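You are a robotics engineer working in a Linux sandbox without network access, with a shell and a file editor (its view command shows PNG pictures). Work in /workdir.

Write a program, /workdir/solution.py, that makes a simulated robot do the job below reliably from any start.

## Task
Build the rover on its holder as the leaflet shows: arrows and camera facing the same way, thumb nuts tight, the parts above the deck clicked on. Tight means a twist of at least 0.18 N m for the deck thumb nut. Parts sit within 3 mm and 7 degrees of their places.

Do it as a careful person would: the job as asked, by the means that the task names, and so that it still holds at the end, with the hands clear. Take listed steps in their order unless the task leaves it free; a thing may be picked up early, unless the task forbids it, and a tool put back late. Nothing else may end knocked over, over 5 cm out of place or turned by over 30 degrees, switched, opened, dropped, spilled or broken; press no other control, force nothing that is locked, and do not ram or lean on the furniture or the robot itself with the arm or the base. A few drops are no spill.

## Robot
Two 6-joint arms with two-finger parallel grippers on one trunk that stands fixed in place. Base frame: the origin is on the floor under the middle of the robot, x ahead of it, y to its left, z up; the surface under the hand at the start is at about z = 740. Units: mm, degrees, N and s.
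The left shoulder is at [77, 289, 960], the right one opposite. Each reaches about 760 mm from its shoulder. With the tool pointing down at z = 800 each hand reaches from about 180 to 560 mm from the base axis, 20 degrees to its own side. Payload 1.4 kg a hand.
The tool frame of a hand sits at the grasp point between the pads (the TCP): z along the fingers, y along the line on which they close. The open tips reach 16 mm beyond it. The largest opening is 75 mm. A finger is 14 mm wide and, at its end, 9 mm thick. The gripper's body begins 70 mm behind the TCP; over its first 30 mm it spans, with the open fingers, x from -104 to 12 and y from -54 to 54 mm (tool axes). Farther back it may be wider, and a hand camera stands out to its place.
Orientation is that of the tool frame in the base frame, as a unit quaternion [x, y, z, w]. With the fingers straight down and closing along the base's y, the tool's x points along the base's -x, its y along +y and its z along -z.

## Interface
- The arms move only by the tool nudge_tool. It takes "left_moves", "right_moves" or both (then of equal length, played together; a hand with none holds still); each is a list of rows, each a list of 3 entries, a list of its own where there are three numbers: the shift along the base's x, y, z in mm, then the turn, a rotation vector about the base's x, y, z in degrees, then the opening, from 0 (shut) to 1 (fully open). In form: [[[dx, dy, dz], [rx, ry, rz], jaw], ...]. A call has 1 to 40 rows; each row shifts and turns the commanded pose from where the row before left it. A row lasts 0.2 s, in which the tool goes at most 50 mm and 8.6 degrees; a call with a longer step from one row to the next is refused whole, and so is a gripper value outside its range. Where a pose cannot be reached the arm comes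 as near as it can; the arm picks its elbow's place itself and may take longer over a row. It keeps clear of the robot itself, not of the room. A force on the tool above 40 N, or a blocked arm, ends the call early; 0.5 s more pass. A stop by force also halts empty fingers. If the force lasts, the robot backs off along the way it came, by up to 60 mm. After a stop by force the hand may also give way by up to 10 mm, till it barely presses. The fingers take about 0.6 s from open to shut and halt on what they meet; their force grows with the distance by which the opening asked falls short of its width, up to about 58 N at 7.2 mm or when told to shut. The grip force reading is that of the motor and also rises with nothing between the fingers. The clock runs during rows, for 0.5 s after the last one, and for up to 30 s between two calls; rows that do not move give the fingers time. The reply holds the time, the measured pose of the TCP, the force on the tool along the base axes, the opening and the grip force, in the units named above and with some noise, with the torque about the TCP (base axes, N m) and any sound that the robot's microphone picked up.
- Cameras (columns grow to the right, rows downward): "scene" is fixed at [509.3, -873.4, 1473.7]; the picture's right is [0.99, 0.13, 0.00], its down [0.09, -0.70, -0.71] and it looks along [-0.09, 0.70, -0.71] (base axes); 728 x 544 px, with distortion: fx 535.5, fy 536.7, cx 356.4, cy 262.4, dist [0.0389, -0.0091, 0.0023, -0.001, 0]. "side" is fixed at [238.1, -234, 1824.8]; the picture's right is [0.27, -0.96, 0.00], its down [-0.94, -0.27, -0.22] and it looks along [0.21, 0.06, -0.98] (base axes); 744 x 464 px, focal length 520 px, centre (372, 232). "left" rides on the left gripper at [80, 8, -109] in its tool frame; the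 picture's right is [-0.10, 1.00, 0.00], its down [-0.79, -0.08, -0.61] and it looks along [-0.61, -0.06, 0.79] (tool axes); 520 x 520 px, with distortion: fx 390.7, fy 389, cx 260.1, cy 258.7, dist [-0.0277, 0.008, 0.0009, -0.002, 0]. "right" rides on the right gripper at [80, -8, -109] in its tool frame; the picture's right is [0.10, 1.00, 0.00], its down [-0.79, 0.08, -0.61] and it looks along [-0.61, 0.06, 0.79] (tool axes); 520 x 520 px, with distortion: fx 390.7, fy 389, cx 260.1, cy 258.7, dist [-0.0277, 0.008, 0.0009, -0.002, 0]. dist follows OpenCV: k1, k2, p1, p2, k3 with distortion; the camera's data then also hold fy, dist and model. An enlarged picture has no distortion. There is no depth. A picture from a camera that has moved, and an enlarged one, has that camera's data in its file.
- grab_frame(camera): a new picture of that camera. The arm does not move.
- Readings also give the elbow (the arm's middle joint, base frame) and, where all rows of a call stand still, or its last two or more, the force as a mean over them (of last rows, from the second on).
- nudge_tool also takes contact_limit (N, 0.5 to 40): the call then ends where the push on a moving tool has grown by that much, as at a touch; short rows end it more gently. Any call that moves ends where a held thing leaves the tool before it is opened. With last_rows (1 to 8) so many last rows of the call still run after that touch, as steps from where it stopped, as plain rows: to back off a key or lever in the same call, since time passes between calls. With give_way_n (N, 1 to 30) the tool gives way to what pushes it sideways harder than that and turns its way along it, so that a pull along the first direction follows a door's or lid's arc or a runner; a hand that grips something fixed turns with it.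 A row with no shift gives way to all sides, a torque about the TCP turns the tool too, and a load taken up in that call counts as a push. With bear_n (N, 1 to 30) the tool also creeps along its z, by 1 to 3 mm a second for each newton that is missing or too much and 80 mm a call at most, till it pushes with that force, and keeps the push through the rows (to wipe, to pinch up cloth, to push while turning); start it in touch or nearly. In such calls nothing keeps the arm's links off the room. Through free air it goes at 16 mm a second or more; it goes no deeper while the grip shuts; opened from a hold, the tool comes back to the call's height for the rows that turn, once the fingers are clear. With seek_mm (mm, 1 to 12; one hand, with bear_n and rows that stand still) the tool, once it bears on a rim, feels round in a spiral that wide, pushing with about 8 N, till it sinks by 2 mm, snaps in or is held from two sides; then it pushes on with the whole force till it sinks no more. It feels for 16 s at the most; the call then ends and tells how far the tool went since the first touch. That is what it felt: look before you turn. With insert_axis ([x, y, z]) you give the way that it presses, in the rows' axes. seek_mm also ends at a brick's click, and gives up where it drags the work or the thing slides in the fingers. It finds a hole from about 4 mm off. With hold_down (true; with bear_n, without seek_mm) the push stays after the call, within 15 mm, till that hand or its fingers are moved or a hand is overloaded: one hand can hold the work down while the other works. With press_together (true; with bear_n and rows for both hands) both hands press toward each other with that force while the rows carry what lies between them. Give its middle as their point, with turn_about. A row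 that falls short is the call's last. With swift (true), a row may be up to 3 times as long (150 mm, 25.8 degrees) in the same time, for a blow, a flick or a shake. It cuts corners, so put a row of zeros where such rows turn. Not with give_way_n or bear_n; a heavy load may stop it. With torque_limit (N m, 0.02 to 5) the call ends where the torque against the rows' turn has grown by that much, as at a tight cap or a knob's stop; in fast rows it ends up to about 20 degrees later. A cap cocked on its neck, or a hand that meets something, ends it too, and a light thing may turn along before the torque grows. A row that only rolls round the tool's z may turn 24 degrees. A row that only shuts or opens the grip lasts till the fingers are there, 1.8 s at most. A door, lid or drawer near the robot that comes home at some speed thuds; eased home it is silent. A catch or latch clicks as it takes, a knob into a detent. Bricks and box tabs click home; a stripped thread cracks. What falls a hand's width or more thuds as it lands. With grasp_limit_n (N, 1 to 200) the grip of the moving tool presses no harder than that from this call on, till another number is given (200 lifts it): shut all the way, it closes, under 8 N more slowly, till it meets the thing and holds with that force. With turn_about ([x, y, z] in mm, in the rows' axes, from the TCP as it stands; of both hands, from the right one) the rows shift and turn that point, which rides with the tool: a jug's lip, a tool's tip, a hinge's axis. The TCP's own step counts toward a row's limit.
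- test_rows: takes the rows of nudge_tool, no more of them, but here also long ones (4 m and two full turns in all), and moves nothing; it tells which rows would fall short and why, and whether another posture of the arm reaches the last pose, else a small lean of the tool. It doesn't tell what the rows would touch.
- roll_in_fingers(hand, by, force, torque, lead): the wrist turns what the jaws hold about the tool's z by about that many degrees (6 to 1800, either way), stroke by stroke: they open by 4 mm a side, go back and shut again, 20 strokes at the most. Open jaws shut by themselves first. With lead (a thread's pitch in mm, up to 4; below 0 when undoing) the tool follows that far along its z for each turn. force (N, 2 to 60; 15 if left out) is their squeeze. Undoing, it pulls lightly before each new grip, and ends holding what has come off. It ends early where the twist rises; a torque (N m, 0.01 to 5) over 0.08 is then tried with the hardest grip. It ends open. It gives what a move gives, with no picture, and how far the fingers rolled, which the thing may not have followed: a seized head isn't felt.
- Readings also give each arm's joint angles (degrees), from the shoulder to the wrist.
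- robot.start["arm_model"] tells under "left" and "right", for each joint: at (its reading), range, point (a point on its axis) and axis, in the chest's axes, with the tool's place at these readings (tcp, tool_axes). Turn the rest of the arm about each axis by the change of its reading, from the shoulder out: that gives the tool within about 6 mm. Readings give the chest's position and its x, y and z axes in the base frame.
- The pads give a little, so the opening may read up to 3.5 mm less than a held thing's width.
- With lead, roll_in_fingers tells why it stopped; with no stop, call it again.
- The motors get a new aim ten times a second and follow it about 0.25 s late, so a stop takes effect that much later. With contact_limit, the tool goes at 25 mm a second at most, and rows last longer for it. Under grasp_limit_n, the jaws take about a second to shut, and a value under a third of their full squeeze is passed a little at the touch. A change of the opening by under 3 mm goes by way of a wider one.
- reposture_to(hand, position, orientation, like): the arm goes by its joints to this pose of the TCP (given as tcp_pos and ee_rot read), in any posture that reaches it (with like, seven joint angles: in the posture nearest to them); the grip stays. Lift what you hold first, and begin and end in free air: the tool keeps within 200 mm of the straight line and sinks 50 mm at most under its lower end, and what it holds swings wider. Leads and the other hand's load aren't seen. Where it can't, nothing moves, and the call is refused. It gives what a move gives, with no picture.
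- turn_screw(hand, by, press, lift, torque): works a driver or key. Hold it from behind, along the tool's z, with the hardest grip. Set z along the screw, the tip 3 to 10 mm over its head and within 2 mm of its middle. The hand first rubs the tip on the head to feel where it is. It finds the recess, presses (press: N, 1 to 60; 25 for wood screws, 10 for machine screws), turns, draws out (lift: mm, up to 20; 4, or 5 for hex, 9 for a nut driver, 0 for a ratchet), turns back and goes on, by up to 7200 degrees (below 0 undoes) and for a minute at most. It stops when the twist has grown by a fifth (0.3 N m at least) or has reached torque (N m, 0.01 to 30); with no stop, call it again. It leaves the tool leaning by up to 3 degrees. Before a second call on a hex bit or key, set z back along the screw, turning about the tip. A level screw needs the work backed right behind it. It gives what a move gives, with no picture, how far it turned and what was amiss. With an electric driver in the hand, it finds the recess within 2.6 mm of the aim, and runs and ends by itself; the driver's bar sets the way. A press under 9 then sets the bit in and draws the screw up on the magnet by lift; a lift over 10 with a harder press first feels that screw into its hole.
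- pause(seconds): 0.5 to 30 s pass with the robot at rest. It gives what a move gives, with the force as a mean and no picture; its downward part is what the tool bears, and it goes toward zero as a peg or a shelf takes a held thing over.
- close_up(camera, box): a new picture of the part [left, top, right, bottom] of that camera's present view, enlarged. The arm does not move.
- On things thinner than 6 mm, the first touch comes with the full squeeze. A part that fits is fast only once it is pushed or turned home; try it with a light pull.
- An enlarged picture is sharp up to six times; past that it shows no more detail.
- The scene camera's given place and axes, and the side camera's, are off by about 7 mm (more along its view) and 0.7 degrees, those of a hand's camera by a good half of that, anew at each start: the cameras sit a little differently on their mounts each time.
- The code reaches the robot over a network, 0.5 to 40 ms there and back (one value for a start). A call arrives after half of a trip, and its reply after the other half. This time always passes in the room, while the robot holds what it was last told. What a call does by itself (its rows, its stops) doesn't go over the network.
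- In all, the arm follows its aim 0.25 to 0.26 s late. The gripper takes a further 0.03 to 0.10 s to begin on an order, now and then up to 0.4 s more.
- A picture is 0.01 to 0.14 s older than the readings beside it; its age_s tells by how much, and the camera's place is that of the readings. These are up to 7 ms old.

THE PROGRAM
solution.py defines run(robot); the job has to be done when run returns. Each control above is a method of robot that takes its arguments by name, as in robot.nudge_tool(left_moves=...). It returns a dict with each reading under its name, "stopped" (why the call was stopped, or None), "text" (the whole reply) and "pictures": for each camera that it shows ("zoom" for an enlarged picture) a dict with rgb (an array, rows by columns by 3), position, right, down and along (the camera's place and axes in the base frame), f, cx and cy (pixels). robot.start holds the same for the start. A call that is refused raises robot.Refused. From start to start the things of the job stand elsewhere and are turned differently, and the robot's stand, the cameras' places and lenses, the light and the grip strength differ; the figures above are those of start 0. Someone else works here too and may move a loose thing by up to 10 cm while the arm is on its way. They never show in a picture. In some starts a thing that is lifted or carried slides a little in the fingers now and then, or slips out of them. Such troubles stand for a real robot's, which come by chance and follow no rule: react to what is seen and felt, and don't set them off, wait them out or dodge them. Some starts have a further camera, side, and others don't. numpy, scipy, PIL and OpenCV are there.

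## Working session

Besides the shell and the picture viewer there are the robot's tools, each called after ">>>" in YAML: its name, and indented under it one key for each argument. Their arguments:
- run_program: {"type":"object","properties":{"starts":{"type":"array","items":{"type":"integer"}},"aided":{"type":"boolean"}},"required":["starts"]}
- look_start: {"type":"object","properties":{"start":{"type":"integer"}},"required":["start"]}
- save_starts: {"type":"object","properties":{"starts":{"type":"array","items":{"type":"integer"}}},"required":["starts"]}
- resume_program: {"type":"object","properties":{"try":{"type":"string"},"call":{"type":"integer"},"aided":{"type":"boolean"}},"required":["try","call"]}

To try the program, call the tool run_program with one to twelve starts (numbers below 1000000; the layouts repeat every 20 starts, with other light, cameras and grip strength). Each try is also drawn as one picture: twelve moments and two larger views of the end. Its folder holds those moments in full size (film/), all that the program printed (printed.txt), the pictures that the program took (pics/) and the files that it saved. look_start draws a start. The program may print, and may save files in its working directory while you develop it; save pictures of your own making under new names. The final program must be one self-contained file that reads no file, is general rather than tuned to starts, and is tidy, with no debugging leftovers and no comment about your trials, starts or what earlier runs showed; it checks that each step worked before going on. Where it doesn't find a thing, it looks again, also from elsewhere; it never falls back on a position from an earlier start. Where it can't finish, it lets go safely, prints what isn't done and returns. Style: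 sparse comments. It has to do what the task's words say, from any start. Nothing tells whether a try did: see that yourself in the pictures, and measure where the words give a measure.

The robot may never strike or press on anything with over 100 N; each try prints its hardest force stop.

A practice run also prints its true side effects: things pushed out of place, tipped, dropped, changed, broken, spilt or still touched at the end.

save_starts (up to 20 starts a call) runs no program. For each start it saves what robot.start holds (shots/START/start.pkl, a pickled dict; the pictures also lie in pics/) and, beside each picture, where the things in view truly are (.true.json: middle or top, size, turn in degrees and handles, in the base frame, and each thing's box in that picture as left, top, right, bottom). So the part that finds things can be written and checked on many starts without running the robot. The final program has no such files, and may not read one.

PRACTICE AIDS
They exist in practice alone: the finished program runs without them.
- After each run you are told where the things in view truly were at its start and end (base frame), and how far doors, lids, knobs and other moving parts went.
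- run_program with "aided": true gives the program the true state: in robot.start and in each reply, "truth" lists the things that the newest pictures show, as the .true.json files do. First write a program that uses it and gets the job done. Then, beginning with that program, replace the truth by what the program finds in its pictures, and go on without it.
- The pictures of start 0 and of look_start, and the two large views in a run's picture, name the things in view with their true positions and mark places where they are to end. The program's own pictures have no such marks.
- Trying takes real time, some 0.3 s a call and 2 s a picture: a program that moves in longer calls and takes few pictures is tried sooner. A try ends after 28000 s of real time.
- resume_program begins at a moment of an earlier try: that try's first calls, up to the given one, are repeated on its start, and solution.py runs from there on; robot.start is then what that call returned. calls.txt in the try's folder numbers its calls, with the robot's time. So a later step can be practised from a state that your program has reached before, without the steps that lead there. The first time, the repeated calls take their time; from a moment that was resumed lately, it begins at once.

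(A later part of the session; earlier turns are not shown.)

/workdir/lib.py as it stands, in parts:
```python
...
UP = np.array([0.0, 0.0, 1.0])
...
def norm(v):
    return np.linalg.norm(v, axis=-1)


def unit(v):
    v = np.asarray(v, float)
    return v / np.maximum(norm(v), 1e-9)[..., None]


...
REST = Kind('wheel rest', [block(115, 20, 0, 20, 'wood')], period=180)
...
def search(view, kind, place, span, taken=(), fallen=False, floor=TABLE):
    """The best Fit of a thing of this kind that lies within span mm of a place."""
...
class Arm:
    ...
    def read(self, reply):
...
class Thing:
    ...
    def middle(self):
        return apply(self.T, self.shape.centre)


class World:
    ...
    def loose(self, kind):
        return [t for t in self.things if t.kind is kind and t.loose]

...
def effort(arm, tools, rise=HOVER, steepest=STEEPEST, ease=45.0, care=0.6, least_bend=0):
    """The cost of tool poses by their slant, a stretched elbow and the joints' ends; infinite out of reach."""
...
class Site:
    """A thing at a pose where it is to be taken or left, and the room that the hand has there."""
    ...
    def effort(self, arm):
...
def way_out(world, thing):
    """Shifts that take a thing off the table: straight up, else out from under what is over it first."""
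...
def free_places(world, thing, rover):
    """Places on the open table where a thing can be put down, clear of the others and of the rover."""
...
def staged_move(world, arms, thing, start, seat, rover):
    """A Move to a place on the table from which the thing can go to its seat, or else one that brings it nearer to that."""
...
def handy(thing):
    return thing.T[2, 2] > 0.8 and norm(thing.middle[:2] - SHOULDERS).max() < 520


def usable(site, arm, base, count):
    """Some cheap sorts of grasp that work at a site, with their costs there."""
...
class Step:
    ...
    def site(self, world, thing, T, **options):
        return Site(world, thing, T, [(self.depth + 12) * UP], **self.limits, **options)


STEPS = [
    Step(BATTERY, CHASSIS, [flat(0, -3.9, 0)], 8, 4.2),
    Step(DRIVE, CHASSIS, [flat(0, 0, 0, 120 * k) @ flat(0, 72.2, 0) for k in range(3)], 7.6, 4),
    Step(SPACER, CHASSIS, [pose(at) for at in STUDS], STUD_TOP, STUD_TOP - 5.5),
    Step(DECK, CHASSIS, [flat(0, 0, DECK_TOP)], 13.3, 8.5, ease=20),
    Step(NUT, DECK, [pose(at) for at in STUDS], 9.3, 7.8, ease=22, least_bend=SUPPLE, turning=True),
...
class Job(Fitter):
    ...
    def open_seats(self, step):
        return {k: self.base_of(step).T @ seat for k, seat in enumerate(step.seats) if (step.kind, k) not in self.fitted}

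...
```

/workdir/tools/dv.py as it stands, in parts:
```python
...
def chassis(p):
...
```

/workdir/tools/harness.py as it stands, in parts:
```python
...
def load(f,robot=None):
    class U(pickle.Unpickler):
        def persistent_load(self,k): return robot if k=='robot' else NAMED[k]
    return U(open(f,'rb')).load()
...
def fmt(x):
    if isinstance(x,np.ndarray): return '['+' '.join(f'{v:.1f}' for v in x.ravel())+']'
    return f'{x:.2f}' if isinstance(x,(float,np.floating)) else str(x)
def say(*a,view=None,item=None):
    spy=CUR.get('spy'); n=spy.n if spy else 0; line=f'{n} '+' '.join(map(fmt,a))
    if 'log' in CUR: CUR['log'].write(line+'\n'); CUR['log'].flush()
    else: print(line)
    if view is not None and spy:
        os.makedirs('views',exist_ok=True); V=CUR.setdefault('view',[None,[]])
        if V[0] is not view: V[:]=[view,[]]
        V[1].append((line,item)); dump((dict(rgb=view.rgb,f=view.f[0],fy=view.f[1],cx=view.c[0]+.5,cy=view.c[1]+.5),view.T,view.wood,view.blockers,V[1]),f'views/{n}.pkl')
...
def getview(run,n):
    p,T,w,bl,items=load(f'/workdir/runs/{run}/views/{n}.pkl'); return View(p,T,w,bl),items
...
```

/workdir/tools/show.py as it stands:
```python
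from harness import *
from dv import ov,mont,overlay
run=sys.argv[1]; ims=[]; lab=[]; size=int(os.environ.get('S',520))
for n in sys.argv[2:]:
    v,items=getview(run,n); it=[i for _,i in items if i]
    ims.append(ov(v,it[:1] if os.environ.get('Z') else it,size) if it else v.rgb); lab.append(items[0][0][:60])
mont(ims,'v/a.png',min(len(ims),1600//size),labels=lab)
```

```bash
cd /workdir && p(){ awk -v a=$2 -v b=$3 '$1>=a && $1<=b' runs/036_start$1/say.txt | cut -c1-170; echo; }; p 129 179 258 | grep -v "refit" | head -40;  p 129 304 335; p 129 599 645 | grep -v refit
```

```text
179 == drag wheel drive [509.4 307.4 774.7] left [-1.6 45.2 79.2 47.0 96.9 38.5] [17.7 17.7 0.0] 358.80
185 pressed [1.0 0.0 2.3]
186 dragged [20.8 17.2 1.8] [17.7 17.7 0.0]
188 == drag wheel drive [529.3 325.1 775.9] left [-6.1 42.1 85.4 43.3 96.1 94.1] [-6.5 24.1 0.0] 372.60
194 pressed [4.6 -3.3 3.2]
195 dragged [-3.6 20.5 2.0] [-6.5 24.1 0.0]
197 == drag wheel drive [526.8 345.8 775.7] left [-8.8 41.5 86.6 42.4 95.7 91.3] [-6.5 24.1 0.0] 389.20
203 pressed [4.0 -0.3 2.3]
204 dragged [-4.1 25.2 2.3] [-6.5 24.1 0.0]
206 == drag wheel drive [520.8 368.2 776.0] left [-11.9 40.9 87.6 41.7 95.2 88.4] [-6.5 24.1 0.0] 407.40
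213 pressed [5.9 -1.6 3.6]
214 dragged [-5.6 19.9 2.7] [-6.5 24.1 0.0]
216 == drag wheel drive [516.8 386.1 776.1] left [-14.3 40.8 87.8 41.4 94.7 86.0] [-6.5 24.1 0.0] 422.70
222 pressed [1.8 -3.3 2.8]
223 dragged [-6.8 22.7 2.5] [-6.5 24.1 0.0]
225 == drag wheel drive [513.7 410.3 776.5] left [-12.0 50.0 70.6 49.7 95.3 -1.8] [-6.5 24.1 0.0] 436.50
231 pressed [0.8 0.8 2.1]
232 dragged [-6.0 24.7 2.5] [-6.5 24.1 0.0]
234 == drag wheel drive [507.3 434.5 776.8] left [-10.2 45.5 80.4 44.5 95.7 -60.0] [-6.5 24.1 0.0] 454.60
241 pressed [1.8 0.8 1.8]
242 dragged [-6.3 28.8 1.9] [-6.5 24.1 0.0]
244 == drag wheel drive [500.4 457.4 777.2] left [-23.9 41.8 86.1 41.5 93.0 76.5] [-12.5 21.7 0.0] 472.10
250 pressed [3.0 1.5 2.0]
251 dragged [-4.4 36.3 0.5] [-6.5 24.1 0.0]
253 search 0.35 0.68 1.00
253 LOST wheel drive [494.7 495.4 778.3]
256 hunt wheel drive
258 hunt wheel drive
258 noticed wheel drive [506.1 491.3 757.0] [-0.4 0.7 0.6] 0.68 0.90
258 == wheel drive [505.3 491.3 778.1] left seat None 4.80 45.25 35.20 505.60 False

304 == spacer [412.6 56.8 759.7] right seat 0 0.22 1.42 0.00 604.60 False
306 refit spacer [-1.8 0.3 0.3 -0.1 0.5 2.0] 0.95 1.00 1.00
306 refit thumb nut [-1.8 0.2 -1.3 0.7 0.2 -3.3] 0.86 0.94 1.00
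306 refit driver board [0.8 0.9 0.0 0.0 -0.1 0.2] 0.78 0.79 1.00
306 refit spacer [5.9 1.7 1.2 0.2 -0.8 -0.4] 0.94 0.99 0.99
308 at grasp [-0.1 1.1 13.5 0.1 -0.1 -0.4] 0.89 1.00
310 at grasp [-0.5 0.3 -1.6 -0.1 -0.0 -0.1] 0.86 1.00
311 closed -1.50
314 hold [-0.7 -0.1 -1.4 -0.1 0.3 0.0] 0.82 0.92 0.84
314 base [2.8 -0.6 1.2 0.1 0.0 -0.1] 0.57 0.60
315    at [-1.4 2.8 45.1 0.2 0.0 0.5]
316    at [1.1 -1.1 30.4 0.2 -0.0 -0.1]
317    at [1.7 -1.4 -0.9 -0.1 -0.6 -0.1]
319 hold [-1.7 0.4 -0.2 1.0 6.7 -0.0] 0.72 0.78 0.68
319 base [2.8 0.3 0.0 0.2 -0.2 0.1] 0.55 0.32
319 seated [-2.9 1.8 -1.6 3.5 4.7 -0.2]
321    at [1.1 -0.7 79.0 0.1 -0.5 -0.0]
324 hold [-1.2 0.2 -0.6 -0.2 0.6 0.0] 0.77 0.92 0.84
324 base [1.5 0.3 1.4 0.2 -0.0 0.0] 0.58 0.58
325    at [0.5 1.5 51.1 0.0 -0.3 -0.0]
326 nudge_tool TEXT the right tool went since the first touch: [0.1, 0.3, 0.3]
327    seek [2.0 3.2 51.0] 51.10
329    at [0.7 -0.8 75.1 -0.3 -0.1 -0.0]
330 hold [-0.6 0.0 -1.4 -0.0 0.3 0.0] 0.87 0.92 0.85
330 base [2.0 -0.4 0.6 0.0 0.1 -0.1] 0.57 0.64
331    at [1.1 -0.8 46.3 0.3 -0.3 0.0]
332    at [-0.3 1.1 29.7 0.1 0.1 0.1]
333    at [0.2 1.5 -0.4 0.3 -0.2 0.2]
335 hold [-1.5 -0.1 -0.7 0.1 5.8 -0.0] 0.65 0.75 0.65
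335 base [3.6 -0.0 0.6 0.1 -0.1 0.1] 0.54 0.31
335 seated [-1.7 1.7 -1.5 4.1 3.9 -0.1]

599 == spacer [563.0 182.6 759.3] left seat 2 1.59 30.77 30.00 1221.90 False
605 at grasp [6.3 -1.3 10.3 0.4 1.4 0.2] 0.99 0.99
607 at grasp [-0.7 -0.4 -1.5 0.3 0.2 -0.2] 0.96 0.96
608 closed -1.10
611 hold [-0.5 -0.2 -1.7 -0.2 1.3 0.1] 0.73 0.90 0.91
611 base [0.4 -0.0 0.0 0.5 -0.1 -0.3] 0.59 0.41
612    at [0.6 -1.5 47.1 -0.5 0.1 -0.1]
613    at [1.1 0.0 31.0 -0.3 0.0 -0.0]
614    at [1.4 -0.1 18.8 -0.7 0.1 -0.1]
616    at [-0.9 0.0 73.9 0.2 0.1 0.1]
617 hold [-0.3 -0.1 -2.1 -0.4 1.3 0.2] 0.74 0.89 0.91
617 base [0.0 -0.0 0.4 0.5 -0.0 -0.2] 0.58 0.40
618    at [1.3 -0.5 47.3 -0.3 -0.2 0.0]
619    at [1.1 0.2 30.1 -0.2 -0.2 -0.0]
620    at [1.4 -0.2 17.5 -0.6 -0.2 -0.1]
622    at [0.3 0.6 76.3 0.0 -0.3 0.2]
623 hold [-0.0 -0.1 -2.4 -0.3 1.2 0.2] 0.86 0.89 0.91
623 base [1.4 -0.8 -0.8 0.4 -0.0 0.4] 0.49 0.41
624    at [0.7 -0.2 45.4 -0.4 0.0 -0.3]
625    at [0.4 1.0 28.7 -0.4 0.1 -0.0]
626    at [0.4 0.3 16.3 -0.5 0.1 -0.0]
628    at [1.2 0.3 77.6 -0.1 -0.3 -0.2]
629 hold [0.2 -0.1 -2.7 -0.4 1.2 0.2] 0.81 0.89 0.91
629 base [1.7 -0.9 -0.9 0.4 -0.1 0.6] 0.45 0.40
630    at [2.4 -0.5 53.0 -0.6 0.3 -0.1]
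631 nudge_tool TEXT the left tool went since the first touch: [0.3, -0.5, 0.4]
632    seek [2.4 -3.8 53.7] 53.03
634    at [1.3 0.0 78.0 -0.1 0.1 0.0]
635 hold [0.4 -0.1 -3.1 -0.1 0.3 0.1] 0.79 0.89 0.91
635 base [1.3 -0.6 0.2 0.5 -0.1 -0.4] 0.54 0.35
636    at [0.8 -0.1 46.7 -0.5 0.2 0.0]
637    at [0.8 0.1 28.7 -0.2 0.3 0.2]
638    at [0.1 -0.9 -0.5 -0.2 0.6 -0.1]
640 hold [0.4 -0.0 -2.9 -0.3 2.5 0.2] 0.83 0.90 0.82
640 base [-0.8 0.5 0.7 0.4 -0.0 -0.3] 0.55 0.39
640 seated [0.7 -2.2 -1.6 2.2 0.7 -0.2]
645 base [-0.1 -0.3 1.3 -0.0 0.1 -0.1] 0.60 0.66
645 inspect battery [-0.4 0.3 0.1 0.6 -0.2 0.1] 0.94 0.79 0.94
645 inspect wheel drive [0.2 -1.0 0.1 0.4 -0.4 -0.2] 0.81 0.94 0.79
645 inspect wheel drive [0.3 0.2 -1.2 -0.2 -0.7 0.5] 0.59 0.65 0.93
645 inspect wheel drive [0.5 -0.8 -1.2 -0.2 0.8 -0.8] 0.64 0.70 0.89
645 inspect spacer [1.0 0.1 0.4 -0.3 3.8 -0.0] 0.56 0.78 0.93
645 inspect spacer [0.9 0.4 0.7 0.5 2.1 0.3] 0.58 0.80 0.94
645 inspect spacer [0.9 1.3 0.5 -1.8 2.3 0.3] 0.76 0.81 0.90
645 == deck [423.0 -369.6 755.9] right seat 0 0.35 1.19 0.00 1312.30 False
```

```bash
cd /workdir && ls runs/036_start129/ck*.pkl | xargs -n1 basename | tr '\n' ' '; cat > dev/t.py <<'E'
from harness import *
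import time
for n,st in ((179,1),(835,4)):
    job=load(f'runs/036_start129/ck{n}.pkl'); w=job.world; step=STEPS[st]
    print([(t.kind.name,t.middle.round().tolist(),t.misses) for t in w.things if t.loose or t.kind is REST], [(d[0].round(),d[1]) for d in w.doubts])
    for thing in w.loose(step.kind):
        start=Site(w,thing,thing.T,way_out(w,thing))
        for k,T in job.open_seats(step).items():
            seat=step.site(w,thing,T)
            print(thing.middle,k,thing.T[2,:3],'places',len(free_places(w,thing,job.chassis.T)[0]),handy(thing))
            for arm in job.arms:
                print(' ',arm.name,'final',usable(seat,arm,seat.effort(arm).min(0)+start.grasps.costs,6),'first',len(usable(start,arm,start.effort(arm).min(0)+start.grasps.costs,6)))
            m=staged_move(w,job.arms,thing,start,seat,job.chassis.T); print(m and (m.cost,m.goal[:3,3]))
    print(free_places(w,thing,job.chassis.T)[0][:200].tolist()[::3])
E
./py dev/t.py
```

```text
ck1058.pkl ck1069.pkl ck1076.pkl ck108.pkl ck1088.pkl ck1104.pkl ck1173.pkl ck124.pkl ck1317.pkl ck1331.pkl ck1360.pkl ck1388.pkl ck141.pkl ck1433.pkl ck1447.pkl ck1485.pkl ck155.pkl ck176.pkl ck188.pkl ck197.pkl ck206.pkl ck216.pkl ck225.pkl ck234.pkl ck244.pkl ck258.pkl ck274.pkl ck304.pkl ck362.pkl ck425.pkl ck450.pkl ck512.pkl ck566.pkl ck59.pkl ck599.pkl ck643.pkl ck645.pkl ck661.pkl ck680.pkl ck689.pkl ck705.pkl ck75.pkl ck833.pkl ck844.pkl ck853.pkl ck863.pkl ck872.pkl ck881.pkl ck891.pkl ck900.pkl ck919.pkl ck94.pkl Traceback (most recent call last):
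  File "/workdir/dev/t.py", line 4, in <module>
    job=load(f'runs/036_start129/ck{n}.pkl'); w=job.world; step=STEPS[st]
  File "/workdir/tools/harness.py", line 17, in load
    return U(open(f,'rb')).load()
             ~~~~^^^^^^^^
FileNotFoundError: [Errno 2] No such file or directory: 'runs/036_start129/ck179.pkl'
```

```bash
cd /workdir && sed -i 's/((179,1),(835,4))/((176,1),(833,4))/' dev/t.py && ./py dev/t.py | cut -c1-900
```

```text
[('deck', [421.0, -369.0, 757.0], 0), ('wheel rest', [638.0, 105.0, 749.0], 0), ('thumb nut', [427.0, -0.0, 747.0], 0), ('mast', [626.0, -431.0, 787.0], 0), ('driver board', [334.0, 34.0, 749.0], 0), ('camera', [603.0, -264.0, 763.0], 0), ('stop button', [621.0, -548.0, 755.0], 0), ('thumb nut', [338.0, 255.0, 747.0], 0), ('thumb nut', [505.0, 94.0, 746.0], 0), ('spacer', [563.0, 183.0, 759.0], 0), ('spacer', [413.0, 57.0, 760.0], 0), ('spacer', [369.0, 104.0, 760.0], 0), ('wheel drive', [509.0, 307.0, 775.0], 0)] [(array([394., -41.]), np.float64(1377.0)), (array([ 724., -393.]), np.float64(252.0)), (array([802.,  18.]), np.float64(117.0)), (array([673., -29.]), np.float64(126.0)), (array([512., 486.]), np.float64(4293.0)), (array([485., -25.]), np.float64(1431.0)), (array([405., -30.]), np.float64(612.0)), (array([474., 480.]), np.float64(1638.0)), (array([288., 191.]), np.float64(207.
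[509.42 307.44 774.67] 0 [0. 1. 0.] places 212 False
  left final {} first 6
  right final {np.int64(69): np.float64(1.0436805932122977), np.int64(70): np.float64(1.0812744674819785), np.int64(185): np.float64(1.0825431579529259), np.int64(186): np.float64(1.3634765623409064), np.int64(96): np.float64(0.6606023891169341), np.int64(252): np.float64(1.3422322870832084)} first 0
None
[[312.0, -664.0], [312.0, -592.0], [312.0, -520.0], [336.0, -616.0], [336.0, -544.0], [336.0, 368.0], [360.0, -616.0], [360.0, -544.0], [360.0, 368.0], [360.0, 440.0], [360.0, 512.0], [360.0, 584.0], [384.0, -640.0], [384.0, -568.0], [384.0, 200.0], [384.0, 368.0], [384.0, 440.0], [384.0, 512.0], [384.0, 584.0], [408.0, -640.0], [408.0, -568.0], [408.0, 200.0], [408.0, 296.0], [408.0, 368.0], [408.0, 440.0], [408.0, 512.0], [408.0, 584.0], [432.0, -640.0], [432.0, -568.0], [432.0, 152.0], [432.0, 224.0], [432.0, 296.0], [432.0, 368.0], [432.0, 440.0], [432.0, 584.0], [456.0, -640.0], [456.0, -568.0], [456.0, 176.0], [456.0, 248.0], [456.0, 320.0], [456.0, 392.0], [456.0, 560.0], [480.0, -664.0], [480.0, -592.0], [480.0, 176.0], [480.0, 248.0], [480.0, 320.0], [480.0, 392.0], [480.0, 584.0], [504.0, -616.0], [504.0, -544.0], [504.0, 248.0], [504.0, 320.0], [504.0, 392.0], [504.0, 584.0], 
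[('wheel rest', [636.0, 99.0, 750.0], 0), ('mast', [626.0, -431.0, 787.0], 0), ('driver board', [328.0, 32.0, 749.0], 0), ('camera', [603.0, -265.0, 763.0], 0), ('stop button', [621.0, -548.0, 755.0], 0), ('thumb nut', [509.0, 97.0, 746.0], 0), ('thumb nut', [431.0, 1.0, 745.0], 0)] [(array([394., -41.]), np.float64(1377.0)), (array([ 724., -393.]), np.float64(252.0)), (array([802.,  18.]), np.float64(117.0)), (array([673., -29.]), np.float64(126.0)), (array([405., -30.]), np.float64(612.0)), (array([688.,  -3.]), np.float64(153.0)), (array([751., 322.]), np.float64(999.0)), (array([768., 377.]), np.float64(333.0)), (array([532., 482.]), np.float64(9072.0)), (array([377., 499.]), np.float64(4545.0)), (array([597., 477.]), np.float64(1656.0)), (array([460., 488.]), np.float64(1287.0)), (array([463., -18.]), np.float64(774.0)), (array([ 427., -367.]), np.float64(30969.0)), (array([ 435., -
[508.6   97.48 745.79] 1 [-0.    0.03 -1.  ] places 488 False
  left final {} first 0
  right final {np.int64(24): np.float64(0.38316326530612244), np.int64(23): np.float64(0.7103197732306484), np.int64(72): np.float64(0.3581632653061224), np.int64(71): np.float64(0.5401740220808577), np.int64(22): np.float64(1.2957975053308441), np.int64(70): np.float64(1.0485961263141292)} first 0
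None
[508.6   97.48 745.79] 2 [-0.    0.03 -1.  ] places 488 False
  left final {np.int64(20): np.float64(3.937741311323289), np.int64(68): np.float64(3.727835889530805), np.int64(67): np.float64(4.524407515350452), np.int64(18): np.float64(6.20314450132774), np.int64(66): np.float64(5.759619737653805)} first 0
  right final {np.int64(22): np.float64(1.6661429098656186), np.int64(70): np.float64(1.3421967763232034), np.int64(21): np.float64(2.1185213866101558), np.int64(69): np.float64(1.9220166573727644), np.int64(23): np.float64(2.6932225168818835), np.int64(20): np.float64(3.1802975882168947)} first 0
None
[431.41   1.27 744.77] 1 [ 0.02  0.02 -1.  ] places 483 False
  left final {} first 0
  right final {np.int64(24): np.float64(0.38316326530612244), np.int64(23): np.float64(0.7103197732306484), np.int64(72): np.float64(0.3581632653061224), np.int64(71): np.float64(0.5401740220808577), np.int64(22): np.float64(1.2957975053308441), np.int64(70): np.float64(1.0485961263141292)} first 0
None
[431.41   1.27 744.77] 2 [ 0.02  0.02 -1.  ] places 483 False
  left final {np.int64(20): np.float64(3.937741311323289), np.int64(68): np.float64(3.727835889530805), np.int64(67): np.float64(4.524407515350452), np.int64(18): np.float64(6.20314450132774), np.int64(66): np.float64(5.759619737653805)} first 0
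  right final {np.int64(22): np.float64(1.6661429098656186), np.int64(70): np.float64(1.3421967763232034), np.int64(21): np.float64(2.1185213866101558), np.int64(69): np.float64(1.9220166573727644), np.int64(23): np.float64(2.6932225168818835), np.int64(20): np.float64(3.1802975882168947)} first 0
None
[[288.0, -688.0], [288.0, -616.0], [288.0, -544.0], [288.0, -472.0], [288.0, -400.0], [288.0, -328.0], [312.0, -664.0], [312.0, -592.0], [312.0, -520.0], [312.0, -448.0], [312.0, -376.0], [312.0, -304.0], [312.0, -232.0], [312.0, 128.0], [312.0, 200.0], [312.0, 272.0], [312.0, 344.0], [312.0, 416.0], [312.0, 488.0], [336.0, -688.0], [336.0, -616.0], [336.0, -544.0], [336.0, -472.0], [336.0, -400.0], [336.0, -328.0], [336.0, -256.0], [336.0, 152.0], [336.0, 224.0], [336.0, 296.0], [336.0, 368.0], [336.0, 440.0], [336.0, 512.0], [336.0, 584.0], [360.0, -664.0], [360.0, -592.0], [360.0, -520.0], [360.0, -448.0], [360.0, -376.0], [360.0, -304.0], [360.0, 104.0], [360.0, 176.0], [360.0, 248.0], [360.0, 320.0], [360.0, 392.0], [360.0, 464.0], [360.0, 584.0], [384.0, -664.0], [384.0, -592.0], [384.0, -520.0], [384.0, -448.0], [384.0, -376.0], [384.0, -304.0], [384.0, 80.0], [384.0, 152.0], [384
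```

```bash
cd /workdir && ls runs/036_start129/ runs/036_start129/film | head -60 | tr '\n' ' '; S=400 ./py tools/show.py 036_start129 253 256 258 685 2>&1 | tail -1; ls runs/036_start129/views | sort -n | awk -F. '$1>675 && $1<692' | tr '\n' ' '; awk '$1>=680 && $1<=690' runs/036_start129/say.txt | cut -c1-150
```

```text
runs/036_start129/: calls.pkl calls.txt ck1058.pkl ck1069.pkl ck1076.pkl ck108.pkl ck1088.pkl ck1104.pkl ck1173.pkl ck124.pkl ck1317.pkl ck1331.pkl ck1360.pkl ck1388.pkl ck141.pkl ck1433.pkl ck1447.pkl ck1485.pkl ck155.pkl ck176.pkl ck188.pkl ck197.pkl ck206.pkl ck216.pkl ck225.pkl ck234.pkl ck244.pkl ck258.pkl ck274.pkl ck304.pkl ck362.pkl ck425.pkl ck450.pkl ck512.pkl ck566.pkl ck59.pkl ck599.pkl ck643.pkl ck645.pkl ck661.pkl ck680.pkl ck689.pkl ck705.pkl ck75.pkl ck833.pkl ck844.pkl ck853.pkl ck863.pkl ck872.pkl ck881.pkl ck891.pkl ck900.pkl ck919.pkl ck94.pkl film film.png pics printed.txt say.txt 677.pkl 683.pkl 685.pkl 687.pkl 689.pkl 680 == thumb nut [424.8 -0.0 745.6] right seat 0 1.08 6.67 7.50 1377.20 False
683 refit thumb nut [-5.0 2.1 0.8 -0.4 -0.1 3.0] 0.63 0.59 0.71
683 search 0.77 0.54 0.73
683 LOST thumb nut [424.8 -0.0 745.6]
685 hunt thumb nut
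685 refit driver board [-2.9 -3.3 0.1 0.0 0.3 -0.2] 0.68 0.73 0.99
685 refit thumb nut [-3.4 2.6 1.1 0.0 -0.1 -0.4] 0.00 0.84 0.01
685 aloft thumb nut [392.1 -38.5 845.4] [-1.0 -0.1 -0.2] 0.59 0.48 1.00
685 aloft thumb nut [518.5 -111.1 851.4] [-1.0 -0.0 -0.2] 0.50 0.69 0.18
687 hunt thumb nut
687 refit driver board [-0.3 3.7 0.0 0.1 0.0 -11.0] 0.00 1.00 0.02
687 refit thumb nut [-2.9 -1.1 0.5 -0.0 -0.2 -8.1] 0.66 0.59 1.00
687 noticed thumb nut [504.6 105.1 753.1] [-0.2 0.3 -0.9] 0.76 0.74
687 gone thumb nut [504.6 94.3 746.1]
687 aloft thumb nut [323.4 -163.5 828.5] [-1.0 -0.0 -0.0] 0.47 1.00 1.00
687 aloft thumb nut [481.5 -60.4 836.4] [-1.0 0.0 -0.0] 0.38 0.28 1.00
687 aloft thumb nut [436.8 -116.2 826.3] [0.1 0.3 -1.0] 0.30 0.34 1.00
687 aloft thumb nut [425.1 -168.3 831.9] [-1.0 0.0 -0.1] 0.18 0.16 1.00
689 hunt thumb nut
689 refit driver board [-2.1 -1.2 0.0 -0.1 -0.4 0.3] 0.80 0.80 1.00
689 refit thumb nut [4.9 6.6 1.6 17.6 10.3 -1.8] 0.93 0.82 1.00
689 noticed thumb nut [431.3 1.4 752.0] [0.0 0.0 -1.0] 0.98 0.89
689 == thumb nut [338.3 254.5 746.7] left seat None 1.10 0.42 0.00 1400.80 False
```

```bash
cd /workdir && S=390 ./py tools/zs.py 129:683:0 129:683:p 129:687:1 129:689:1 129:689:2 129:253:p 129:256 129:258:0; cat runs/036_start129/printed.txt | head
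```

```text
DONE
calls 1490 cpu 281
rss 396
```

View /workdir/v/a.png

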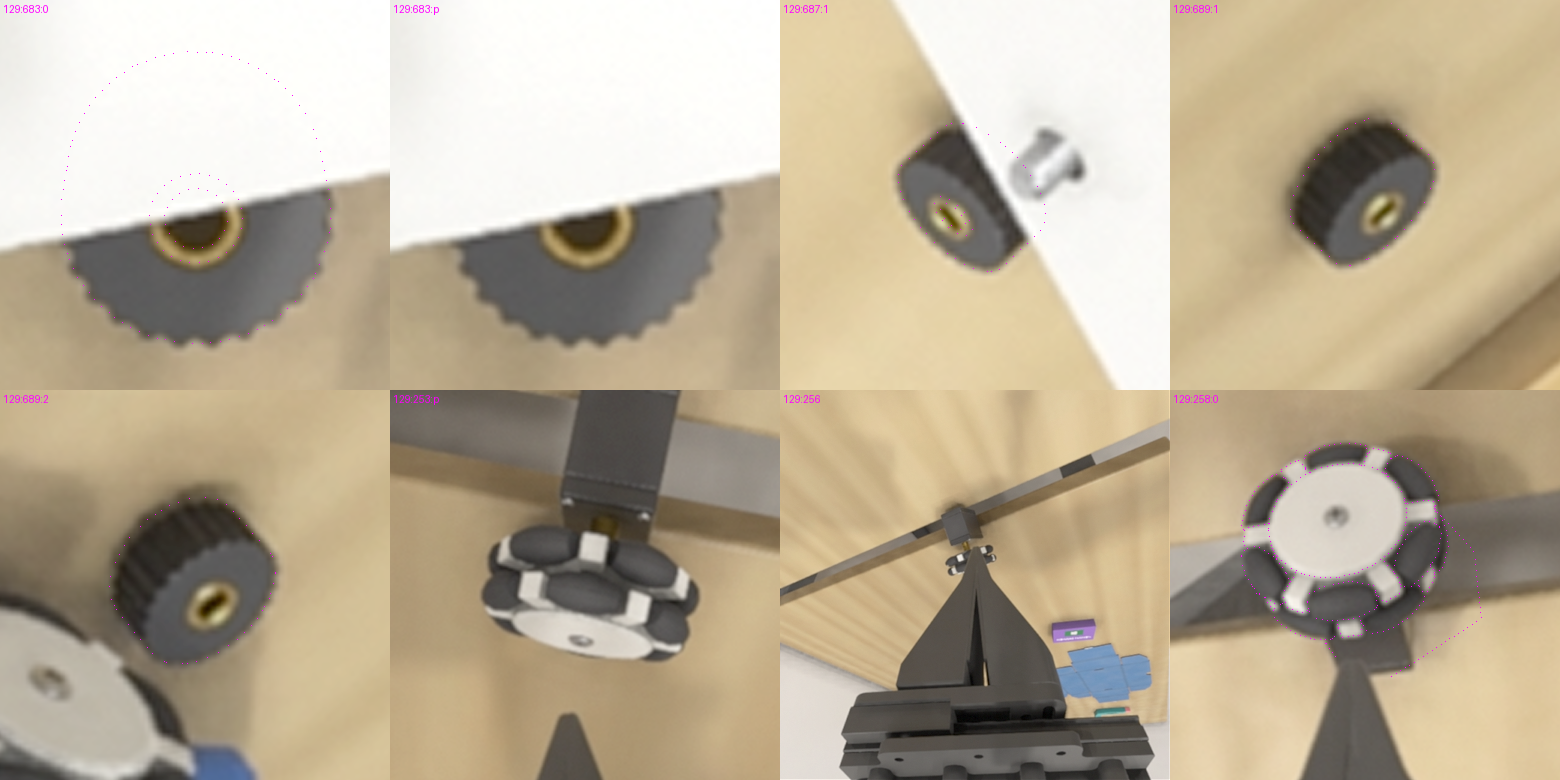

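```bash
cd /workdir && cat > dev/t.py <<'E'
from harness import *
import glob,re
for d in sorted(glob.glob('runs/036_*')):
    L=open(d+'/say.txt').read().split('\n'); on=False; row=''
    for l in L:
        w=l.split()
        if len(w)<2: continue
        if w[1]=='==':
            on='thumb nut' in l and 'seat None' not in l and 'drag' not in l and 'aside' not in l
            if on: m=re.search(r'(\w+) seat (\d) \S+ \S+ (\S+)',l); tag=f'{d[-3:]} {m.group(1)[0]}{m.group(2)} {float(m.group(3)):.0f}'
        if not on: continue
        v=re.search(r'\[(.*?)\]',l); v=v and v.group(1).split()
        if w[1]=='hold': row=f'{tag} {w[0]} h {v[0]} {v[1]} {v[2]} t{v[4]} f{w[-3]}'
        elif w[1]=='base': row+=f' b {v[0]} {v[1]} {v[2]}'
        elif w[1]=='at' and w[2]!='grasp' and float(v[2])<14: row+=f' AT {v[0]} {v[1]} {v[2]}'
        elif w[1] in('rub','seek'): row+=f' {w[1][0]}{v[2]}'
        elif w[1]=='started': row+=f' ST {v[0]} {v[1]} {v[2]} n{w[-1]}'
        elif w[1]=='pull': print(row,'P',w[2][:3])
E
./py dev/t.py; cat runs/03[3-6]*/say.txt | grep TEXT | grep -v "since the first" | sed 's/^[0-9]* //; s/[0-9.]\+/N/g' | cut -c1-200 | sort | uniq -c | sort -rn | head -24
```

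```text
120 r0 8 517 h -0.7 -0.1 3.5 t-0.9 f0.84 b 0.8 -0.7 2.0 AT 0.7 -0.3 5.6 ST 1.9 -2.1 3.2 n35 P 0.0
120 r1 0 612 h -0.6 0.0 0.9 t-0.9 f0.88 b -0.1 -1.2 1.8 AT 0.2 -0.5 5.6 ST 2.1 -0.6 5.5 n35 P 5.8
120 r1 0 622 h 0.1 -0.0 0.1 t-1.4 f0.78 b -0.9 -0.3 1.4 AT 1.3 -1.4 7.0 ST 0.5 -1.9 4.2 n35 P 0.3
120 l2 30 747 h -2.2 -0.2 -1.7 t0.7 f0.79 b -2.7 1.9 2.5 AT 0.6 -1.5 7.0 ST -0.5 1.3 5.9 n15 P 8.0
120 l2 30 757 h -1.0 0.1 -4.2 t2.4 f0.75 b 0.2 0.4 1.6 AT -0.8 -0.1 7.5 ST 0.8 -0.4 7.3 n14 P 1.4
121 r0 0 408 h -1.5 0.1 0.6 t-1.5 f0.82 b 0.5 1.5 1.7 AT 1.2 1.0 5.7 ST 0.1 -3.2 4.4 n35 P 0.1
121 r1 0 506 h 0.1 0.0 -0.0 t-0.4 f0.76 b 0.3 -0.7 1.8 AT 1.0 0.2 6.0 ST -0.0 -0.3 3.9 n35 P 0.7
121 r2 15 611 h 0.2 0.1 -0.3 t2.7 f0.87 b -0.7 2.2 2.0 AT -1.5 1.2 6.3 ST 1.2 -0.5 5.6 n27 P 7.6
121 r2 15 621 h 1.2 0.1 -2.1 t5.0 f0.80 b -0.7 0.5 1.9 AT 1.4 2.5 6.6 ST 0.9 -3.2 6.6 n27 P 7.9
121 r2 15 630 h 2.1 0.1 -3.9 t6.5 f0.67 b -0.6 1.1 1.5 AT 1.0 -0.7 8.6 s8.4 ST 2.6 1.3 8.6 n26 P 8.1
121 r2 15 643 h 1.8 0.1 -3.3 t6.7 f0.69 b -1.0 1.6 1.5 AT 2.2 0.1 7.9 s8.4 ST 0.8 -1.4 8.2 n28 P 8.5
121 r2 15 654 h 2.0 0.1 -4.1 t7.7 f0.68 b -0.5 1.4 1.8 AT 2.1 -0.0 8.3 s8.5 ST 0.6 0.3 8.1 n28 P 16.
121 r2 15 684 h -1.9 0.0 2.4 t5.7 f0.70 b -1.3 0.9 1.5 AT 2.1 1.4 8.9 s9.4 ST 4.4 -6.0 8.6 n25 P 6.0
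121 r2 15 696 h -3.0 0.0 1.4 t9.4 f0.69 b -1.7 1.1 1.4 AT 2.2 0.4 9.6 s10.2 ST -5.3 -5.2 9.2 n25 P 19.
121 r2 15 707 h -2.9 0.0 2.7 t8.6 f0.76 b -1.2 0.4 1.7 AT 1.9 -1.2 7.7 ST -2.5 3.1 8.5 n23 P 8.2
121 r2 15 717 h -2.2 0.1 1.7 t9.3 f0.68 b -1.1 1.0 1.7 AT 1.6 1.7 8.8 s9.5 ST -3.8 -4.8 9.4 n25 P 6.9
121 r2 15 728 h -1.4 0.0 3.6 t9.9 f0.71 b -0.8 0.4 1.6 AT 1.5 2.4 9.3 s9.9 ST -2.9 -6.1 10.0 n24 P 7.5
121 r2 22 754 h -1.5 0.0 0.5 t2.5 f0.84 b -1.6 -0.3 1.7 AT 2.1 0.7 5.7 ST 0.6 -2.3 5.5 n19 P 0.2
122 r0 0 319 h -0.9 0.2 -0.4 t-0.3 f0.89 b 0.6 2.4 1.5 AT 2.1 -1.2 6.0 ST 0.8 -1.4 3.9 n35 P 0.0
122 r1 0 435 h 0.3 0.2 2.1 t-2.2 f0.92 b -1.7 -0.5 2.7 AT 0.6 -0.6 4.9 ST 1.3 -0.2 5.3 n35 P 7.3
122 r1 0 445 h 1.2 0.1 0.8 t-2.6 f0.78 b -1.6 -0.5 2.2 AT 0.5 -0.5 6.8 ST 1.8 0.1 7.4 n35 P 6.0
122 r1 0 455 h 1.2 0.1 0.7 t-2.4 f0.79 b -1.9 -0.7 2.0 AT 2.1 0.9 6.8 ST 0.9 -3.3 4.8 n35 P 0.4
122 r2 15 608 h -0.9 0.2 -0.2 t1.9 f0.92 b -1.7 1.4 3.6 AT 1.2 2.5 5.4 ST -1.0 -1.4 5.0 n27 P 7.0
122 r2 15 618 h 0.2 0.0 -3.4 t5.6 f0.79 b -1.6 1.7 3.6 AT 0.1 1.7 6.9 ST 2.7 -2.8 7.2 n26 P 12.
122 r2 15 627 h 1.1 -0.1 -5.1 t7.2 f0.68 b -1.5 2.1 3.5 AT 2.8 0.5 9.7 r10.2 r9.5 r8.4 r8.5 r8.5 r8.6 ST 1.1 0.7 8.5 n25 P 8.5
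122 r2 15 643 h 0.5 -0.0 -4.2 t6.6 f0.77 b -1.9 2.1 3.3 AT 0.5 -0.1 7.7 ST 1.6 -1.7 7.2 n26 P 14.
122 r2 15 652 h 0.9 -0.2 -5.4 t7.6 f0.67 b -1.7 2.5 3.7 AT 0.8 1.4 9.7 r10.8 r10.6 r8.9 r9.7 r9.0 r9.9 ST -0.1 1.3 9.8 n25 P 8.2
122 r2 15 682 h -1.9 0.2 -1.8 t2.1 f0.89 b -2.8 1.2 3.2 AT 0.5 0.7 6.2 ST -1.2 -1.9 6.4 n23 P 7.5
122 r2 15 692 h -1.0 0.0 -4.3 t5.1 f0.82 b -2.7 1.0 3.4 AT 0.8 1.0 7.3 ST 0.6 -2.9 7.1 n22 P 7.2
122 r2 15 706 h -0.8 0.0 -4.6 t5.4 f0.79 b -2.3 1.0 3.1 AT 2.3 -0.7 8.5 r7.9 r8.8 r7.5 r7.6 r7.3 r7.3 ST 1.8 -0.5 5.7 n21 P 0.0
124 l0 0 671 h -1.4 -0.1 1.5 t-0.7 f0.80 b 1.4 1.9 2.1 AT -0.8 -2.8 5.2 ST -0.3 -1.7 5.4 n36 P 6.7
124 l0 0 680 h -0.6 -0.0 0.2 t-0.1 f0.68 b 1.8 2.7 1.8 AT 1.2 -2.7 6.9 ST -3.8 0.5 4.3 n36 P 0.3
124 l1 22 809 h -0.4 -0.0 0.3 t1.7 f0.90 b -1.4 0.2 2.5 AT 2.2 -1.9 7.3 ST -7.4 2.0 7.1 n21 P 8.8
124 l1 22 819 h 0.6 0.1 -1.6 t3.0 f0.76 b -1.3 0.1 2.6 AT 0.7 -1.3 8.6 r7.4 r6.4 ST -0.7 -3.6 6.6 n21 P 0.3
124 l2 38 928 h -1.5 -0.1 -1.1 t0.1 f0.77 b 1.9 -0.5 3.1 AT 1.9 -0.5 7.4 ST -2.7 -2.5 8.2 n23 P 9.5
124 l2 38 938 h -0.2 0.1 -3.1 t1.0 f0.75 b 2.1 -0.1 3.1 AT 0.5 -0.0 6.0 ST -2.5 -4.8 6.0 n23 P 1.6
125 r1 0 472 h 1.5 0.1 0.3 t-2.0 f0.77 b 0.4 -1.3 2.9 AT -0.3 -0.8 5.0 ST 0.6 -0.8 2.8 n34 P 0.4
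125 r0 8 582 h -1.6 0.2 3.6 t-1.6 f0.87 b -1.2 0.1 2.0 AT 0.5 -0.8 4.3 ST 1.2 -0.6 3.3 n35 P 0.3
125 r2 15 666 h -1.8 0.2 -0.7 t3.6 f0.85 b 0.7 -0.7 2.6 AT -1.1 -0.2 6.7 ST 2.6 -2.6 4.6 n26 P 0.2
128 r0 0 533 h -1.4 0.3 0.0 t-0.4 f0.85 b 1.5 -1.4 2.0 AT -0.2 -1.3 5.4 ST 2.9 -0.8 4.9 n36 P 7.6
128 r0 0 543 h -0.6 0.1 0.7 t0.2 f0.67 b 1.7 -1.2 2.3 AT 1.7 0.9 4.3 ST -0.9 -2.4 3.0 n36 P 0.6
128 r1 0 635 h -0.4 0.4 0.0 t0.6 f0.64 b -1.2 -1.7 2.3 AT 1.6 2.0 5.2 ST -1.8 -3.5 1.8 n35 P 0.0
128 r2 8 742 h -2.5 0.0 -1.3 t5.9 f0.79 b -0.1 -0.2 1.7 AT 1.3 1.1 6.1 ST -2.0 -2.3 5.8 n34 P 9.6
128 r2 8 752 h -4.5 0.3 2.0 t2.0 f0.84 b 0.5 -0.3 1.5 AT -1.0 3.9 2.5 ST 0.6 -0.6 1.6 n34 P 0.0
129 r0 0 719 h -0.6 0.1 -1.0 t-0.5 f0.84 b -2.5 -0.1 1.8 AT -0.7 1.6 3.9 ST 5.0 -5.0 3.2 n35 P 0.2
129 r1 0 931 h -0.7 0.3 1.4 t-0.7 f0.81 b -1.1 -0.2 2.0 AT 1.5 -0.5 6.3 ST 1.9 -1.1 6.4 n35 P 7.2
129 r1 0 941 h -0.4 0.2 1.1 t-1.6 f0.70 b -2.1 -0.3 1.6 AT 0.4 0.0 4.7 ST 3.8 -4.4 4.3 n35 P 0.3
129 r2 15 1116 h -1.1 0.1 0.6 t4.3 f0.83 b -2.2 3.3 2.1 AT -0.2 1.8 6.0 ST 2.8 -2.9 5.6 n26 P 7.4
129 r2 15 1126 h 0.1 0.0 -2.3 t6.8 f0.64 b -3.0 3.7 2.1 AT 3.0 -1.4 9.2 s10.2 ST -6.7 -2.5 9.0 n27 P 8.5
129 r2 15 1137 h -0.2 -0.0 -1.8 t6.7 f0.65 b -2.6 3.3 2.3 AT 1.2 -0.8 7.9 s8.1 ST 2.3 -0.3 8.1 n25 P 8.2
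129 r2 15 1148 h 0.2 -0.1 -2.6 t7.7 f0.66 b -2.6 3.6 2.1 AT 2.2 -0.4 10.0 s10.5 ST -4.2 -4.0 9.4 n27 P 5.6
129 r2 15 1159 h -0.1 0.0 -0.9 t6.6 f0.73 b -2.5 3.0 2.0 AT 1.1 -0.1 7.4 ST 2.7 -1.0 7.4 n26 P 7.0
129 r2 22 1183 h -1.5 0.1 -0.8 t2.5 f0.89 b -3.0 2.8 1.8 AT 1.5 1.7 5.9 ST 1.5 -4.8 5.1 n21 P 0.8
134 r0 0 422 h -1.1 0.0 -1.5 t-1.5 f0.79 b 0.5 0.7 1.5 AT 1.0 1.2 7.4 ST -0.5 -2.8 4.7 n36 P 0.6
134 r2 0 498 h -1.5 0.0 1.1 t-1.0 f0.88 b -0.4 -0.6 1.8 AT 1.0 0.6 6.0 ST 1.7 -3.3 6.1 n35 P 8.7
134 r2 0 508 h -1.0 -0.0 0.3 t-0.9 f0.84 b -0.8 -0.4 1.3 AT 1.3 0.9 7.6 ST -1.0 -2.8 4.9 n35 P 0.3
134 r1 0 614 h 0.8 0.1 -0.5 t-0.3 f0.88 b -1.2 -1.1 2.0 AT 0.4 0.8 6.7 ST 1.3 -2.5 6.8 n36 P 6.8
134 r1 0 624 h 1.1 0.1 -0.9 t-0.7 f0.80 b -1.9 -0.6 1.9 AT 1.3 -0.1 7.0 ST 2.2 -2.4 7.0 n36 P 6.2
134 r1 0 634 h 1.2 0.0 -1.0 t-0.9 f0.80 b -2.2 -0.6 1.5 AT 0.7 -0.7 7.4 ST 1.2 -3.0 7.7 n36 P 6.5
134 r1 0 644 h 1.1 0.0 -0.9 t-1.0 f0.83 b -1.8 -0.5 1.7 AT 0.6 0.9 7.3 ST 1.8 -4.1 7.6 n36 P 5.9
134 r1 0 654 h 1.1 0.0 -0.8 t-1.2 f0.82 b -2.0 -0.7 1.6 AT 1.3 0.4 7.1 ST 2.2 -3.0 7.5 n36 P 7.4
134 r1 0 678 h -1.2 0.2 -1.2 t-1.2 f0.91 b -0.7 -1.3 2.0 AT -0.2 -1.2 5.9 ST 0.5 -1.9 5.2 n32 P 7.3
134 r1 0 688 h -0.5 0.1 -2.2 t-1.0 f0.84 b -0.2 -1.7 1.8 AT -0.1 2.3 7.1 ST 3.0 -2.8 7.4 n32 P 6.8
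134 r1 0 697 h -0.4 0.1 -2.3 t-0.7 f0.85 b -0.5 -1.8 1.9 AT -0.1 0.4 7.0 ST 0.2 -2.4 4.9 n32 P 6.7
134 r1 0 707 h -0.2 0.1 -2.4 t-1.7 f0.83 b -0.7 -1.9 1.8 AT 1.2 0.6 7.1 ST 0.8 -3.2 7.2 n32 P 6.3
134 r1 0 716 h -0.1 0.1 -2.4 t-2.1 f0.85 b -0.5 -1.9 1.6 AT 1.2 1.8 7.3 ST -0.3 -2.9 4.9 n32 P -0.
135 r0 0 407 h -1.2 0.3 -1.2 t-1.2 f0.79 b 1.7 0.8 2.1 AT -0.4 -2.8 4.4 ST 0.7 -0.9 2.4 n36 P 7.8
135 r0 0 416 h 0.5 0.1 -3.2 t-3.0 f0.75 b 2.2 1.3 1.9 AT -0.1 -0.6 6.6 ST 0.8 -2.1 4.0 n36 P 0.7
135 r2 0 494 h -0.1 0.2 -0.8 t-2.1 f0.89 b 1.0 0.8 3.1 AT 0.8 -2.4 4.7 ST 0.3 -0.9 1.7 n35 P 0.2
135 r1 0 641 h -0.8 0.5 -1.0 t-0.4 f0.87 b -0.6 -0.0 2.4 AT 0.0 -0.5 4.4 ST -0.8 -2.5 1.5 n34 P 0.5
    131 nudge_tool TEXT stopped in row N (right hand): the torque grew by the amount asked; the commanded pose is now the measured one
     61 nudge_tool TEXT heard: snap
     36 nudge_tool TEXT stopped in row N (left hand): the torque grew by the amount asked; the commanded pose is now the measured one
     32 nudge_tool TEXT heard: pop
     25 nudge_tool TEXT left hand out of reach, approached as far as the arm can: row N (row N: joint N at its end (N is at the shoulder); short by N mm and N degrees)
      8 nudge_tool TEXT right hand out of reach, approached as far as the arm can: row N (row N: the arm would meet the robot's body; short by N mm and N degrees)
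      6 nudge_tool TEXT stopped in row N (left hand): the held thing left the tool; the commanded pose is now the measured one
      5 nudge_tool TEXT stopped in row N (right hand): the force on the tool passed its limit at N N (the readings are from after the stop); the commanded pose is now the measured one
      4 nudge_tool TEXT stopped in row N (left hand): the force on the tool passed its limit at N N (the readings are from after the stop); the commanded pose is now the measured one
      3 nudge_tool TEXT left hand out of reach, approached as far as the arm can: row N (row N: the arm would meet the robot's body; short by N mm and N degrees)
      2 nudge_tool TEXT stopped in row N (right hand): the held thing left the tool; the commanded pose is now the measured one
      2 nudge_tool TEXT right hand out of reach, approached as far as the arm can: row N (row N: the arm can't take that pose from this posture; short by N mm and N degrees)
      1 nudge_tool TEXT stopped in row N (right hand): the arm was blocked (arm near the robot's body); the commanded pose is now the measured one
      1 nudge_tool TEXT heard: thud, thud, thud
```

```bash
cd /workdir && cat > dev/t.py <<'E'
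from harness import *
import glob,re
from collections import defaultdict
S=defaultdict(list); A=defaultdict(list)
for d in sorted(glob.glob('runs/036_*')):
    L=open(d+'/say.txt').read().split('\n'); rubs=''
    for l in L:
        w=l.split()
        if len(w)<2: continue
        vs=[np.array(x.split(),float) for x in re.findall(r'\[(.*?)\]',l)]
        if w[1]=='==': kind=l.split('== ')[1].split(' [')[0]
        if w[1]=='at' and w[2]!='grasp': at=vs[0]
        if w[1]=='rub':
            if not rubs: rubs=f'{d[-3:]} {w[0]} {kind[:9]} {fmt(at[:3])}:'
            rubs+=f' {vs[0][0]:.1f},{vs[0][1]:.1f},{vs[0][2]:.1f}({vs[1][0]:.1f})'
        elif rubs and w[1]!='nudge_tool': print(rubs,'->',w[1],fmt(vs[0][:3]) if vs else ''); rubs=''
        if w[1]=='seated':
            v,items=getview(d[5:],w[0]); T=items[0][1][1]; s=T[:3,3]-v.T[:3,3]; u=unit(s*[1,1,0]); a=np.cross(UP,u); G=items[-1][1][1]
            o=T[:3,:3]@vs[0][:3]
            if norm(vs[0][3:5])<3 and abs(o[2])<5: S[kind].append([o@u,o@a,o[2],at[:3]@u,at[:3]@a,at[2]])
for k,v in S.items(): print(k,len(v),np.median(v,0),np.std(v,0))
E
./py dev/t.py
```

```text
120 156 wheel dri [5.0 2.6 8.3]: 3.6,4.0,9.0(-1.4) 6.4,3.4,7.9(2.1) -2.0,1.7,5.6(-2.8) -1.2,0.2,6.4(3.4) -1.8,1.6,5.9(-4.1) 10.0,3.2,9.1(4.7) -> at [-0.2 0.7 29.4]
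120 168 wheel dri [-0.5 -2.1 6.5]: -0.7,-1.1,7.5(-1.4) 1.0,0.0,0.3(2.1) -> hold [0.2 -0.1 2.0]
120 270 spacer [-1.1 1.5 51.3]: -1.7,1.6,51.4(-1.2) 4.1,-0.0,51.3(2.3) -2.9,-1.4,51.1(-2.5) 1.2,-2.8,43.3(3.6) -> at [-1.5 1.3 31.5]
120 293 spacer [0.2 0.9 51.8]: -0.7,1.4,52.1(-1.3) 3.7,0.7,51.4(2.3) -1.8,-0.5,45.8(-2.6) -> at [2.4 -1.0 32.4]
120 305 spacer [0.8 1.9 52.0]: -1.4,1.1,51.9(-1.3) 3.9,1.1,51.7(2.3) -0.7,0.3,47.4(-2.6) -> at [1.2 0.1 30.7]
120 318 spacer [-1.0 2.2 51.8]: -1.3,1.9,51.9(-1.3) 4.8,0.4,51.6(2.3) -0.7,0.0,45.0(-2.6) -> at [1.4 -0.1 32.5]
120 349 spacer [-0.3 -0.4 50.3]: -1.7,-0.3,50.9(-0.7) 2.2,-2.7,45.9(2.9) -> at [-1.1 1.6 32.1]
120 378 spacer [2.4 -3.5 54.0]: -1.2,0.2,50.3(-1.8) -> at [0.5 -0.6 31.1]
120 397 spacer [1.7 -1.4 48.0]: 0.7,-2.1,36.1(0.8) -> at [0.4 -0.4 30.0]
120 456 spacer [2.1 -3.2 53.8]: -1.4,0.6,49.8(-1.7) -> at [0.8 -1.1 31.1]
120 463 spacer [1.2 -0.8 52.0]: -0.6,0.7,37.1(-0.7) -> at [0.3 -0.9 30.4]
120 470 spacer [3.8 -2.7 54.5]: 0.8,-0.6,54.0(-2.1) -1.2,0.4,44.1(1.4) -> at [1.2 0.2 30.2]
120 1039 mast [0.9 1.0 20.8]: 0.6,1.5,20.8(-1.4) 4.6,0.0,19.5(2.1) -3.7,2.0,20.7(-2.8) -2.0,0.2,12.3(3.4) -> at [-0.2 1.8 5.4]Traceback (most recent call last):
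  File "/workdir/dev/t.py", line 10, in <module>
    vs=[np.array(x.split(),float) for x in re.findall(r'\[(.*?)\]',l)]
        ~~~~~~~~^^^^^^^^^^^^^^^^^
ValueError: could not convert string to float: '0.6,'
```

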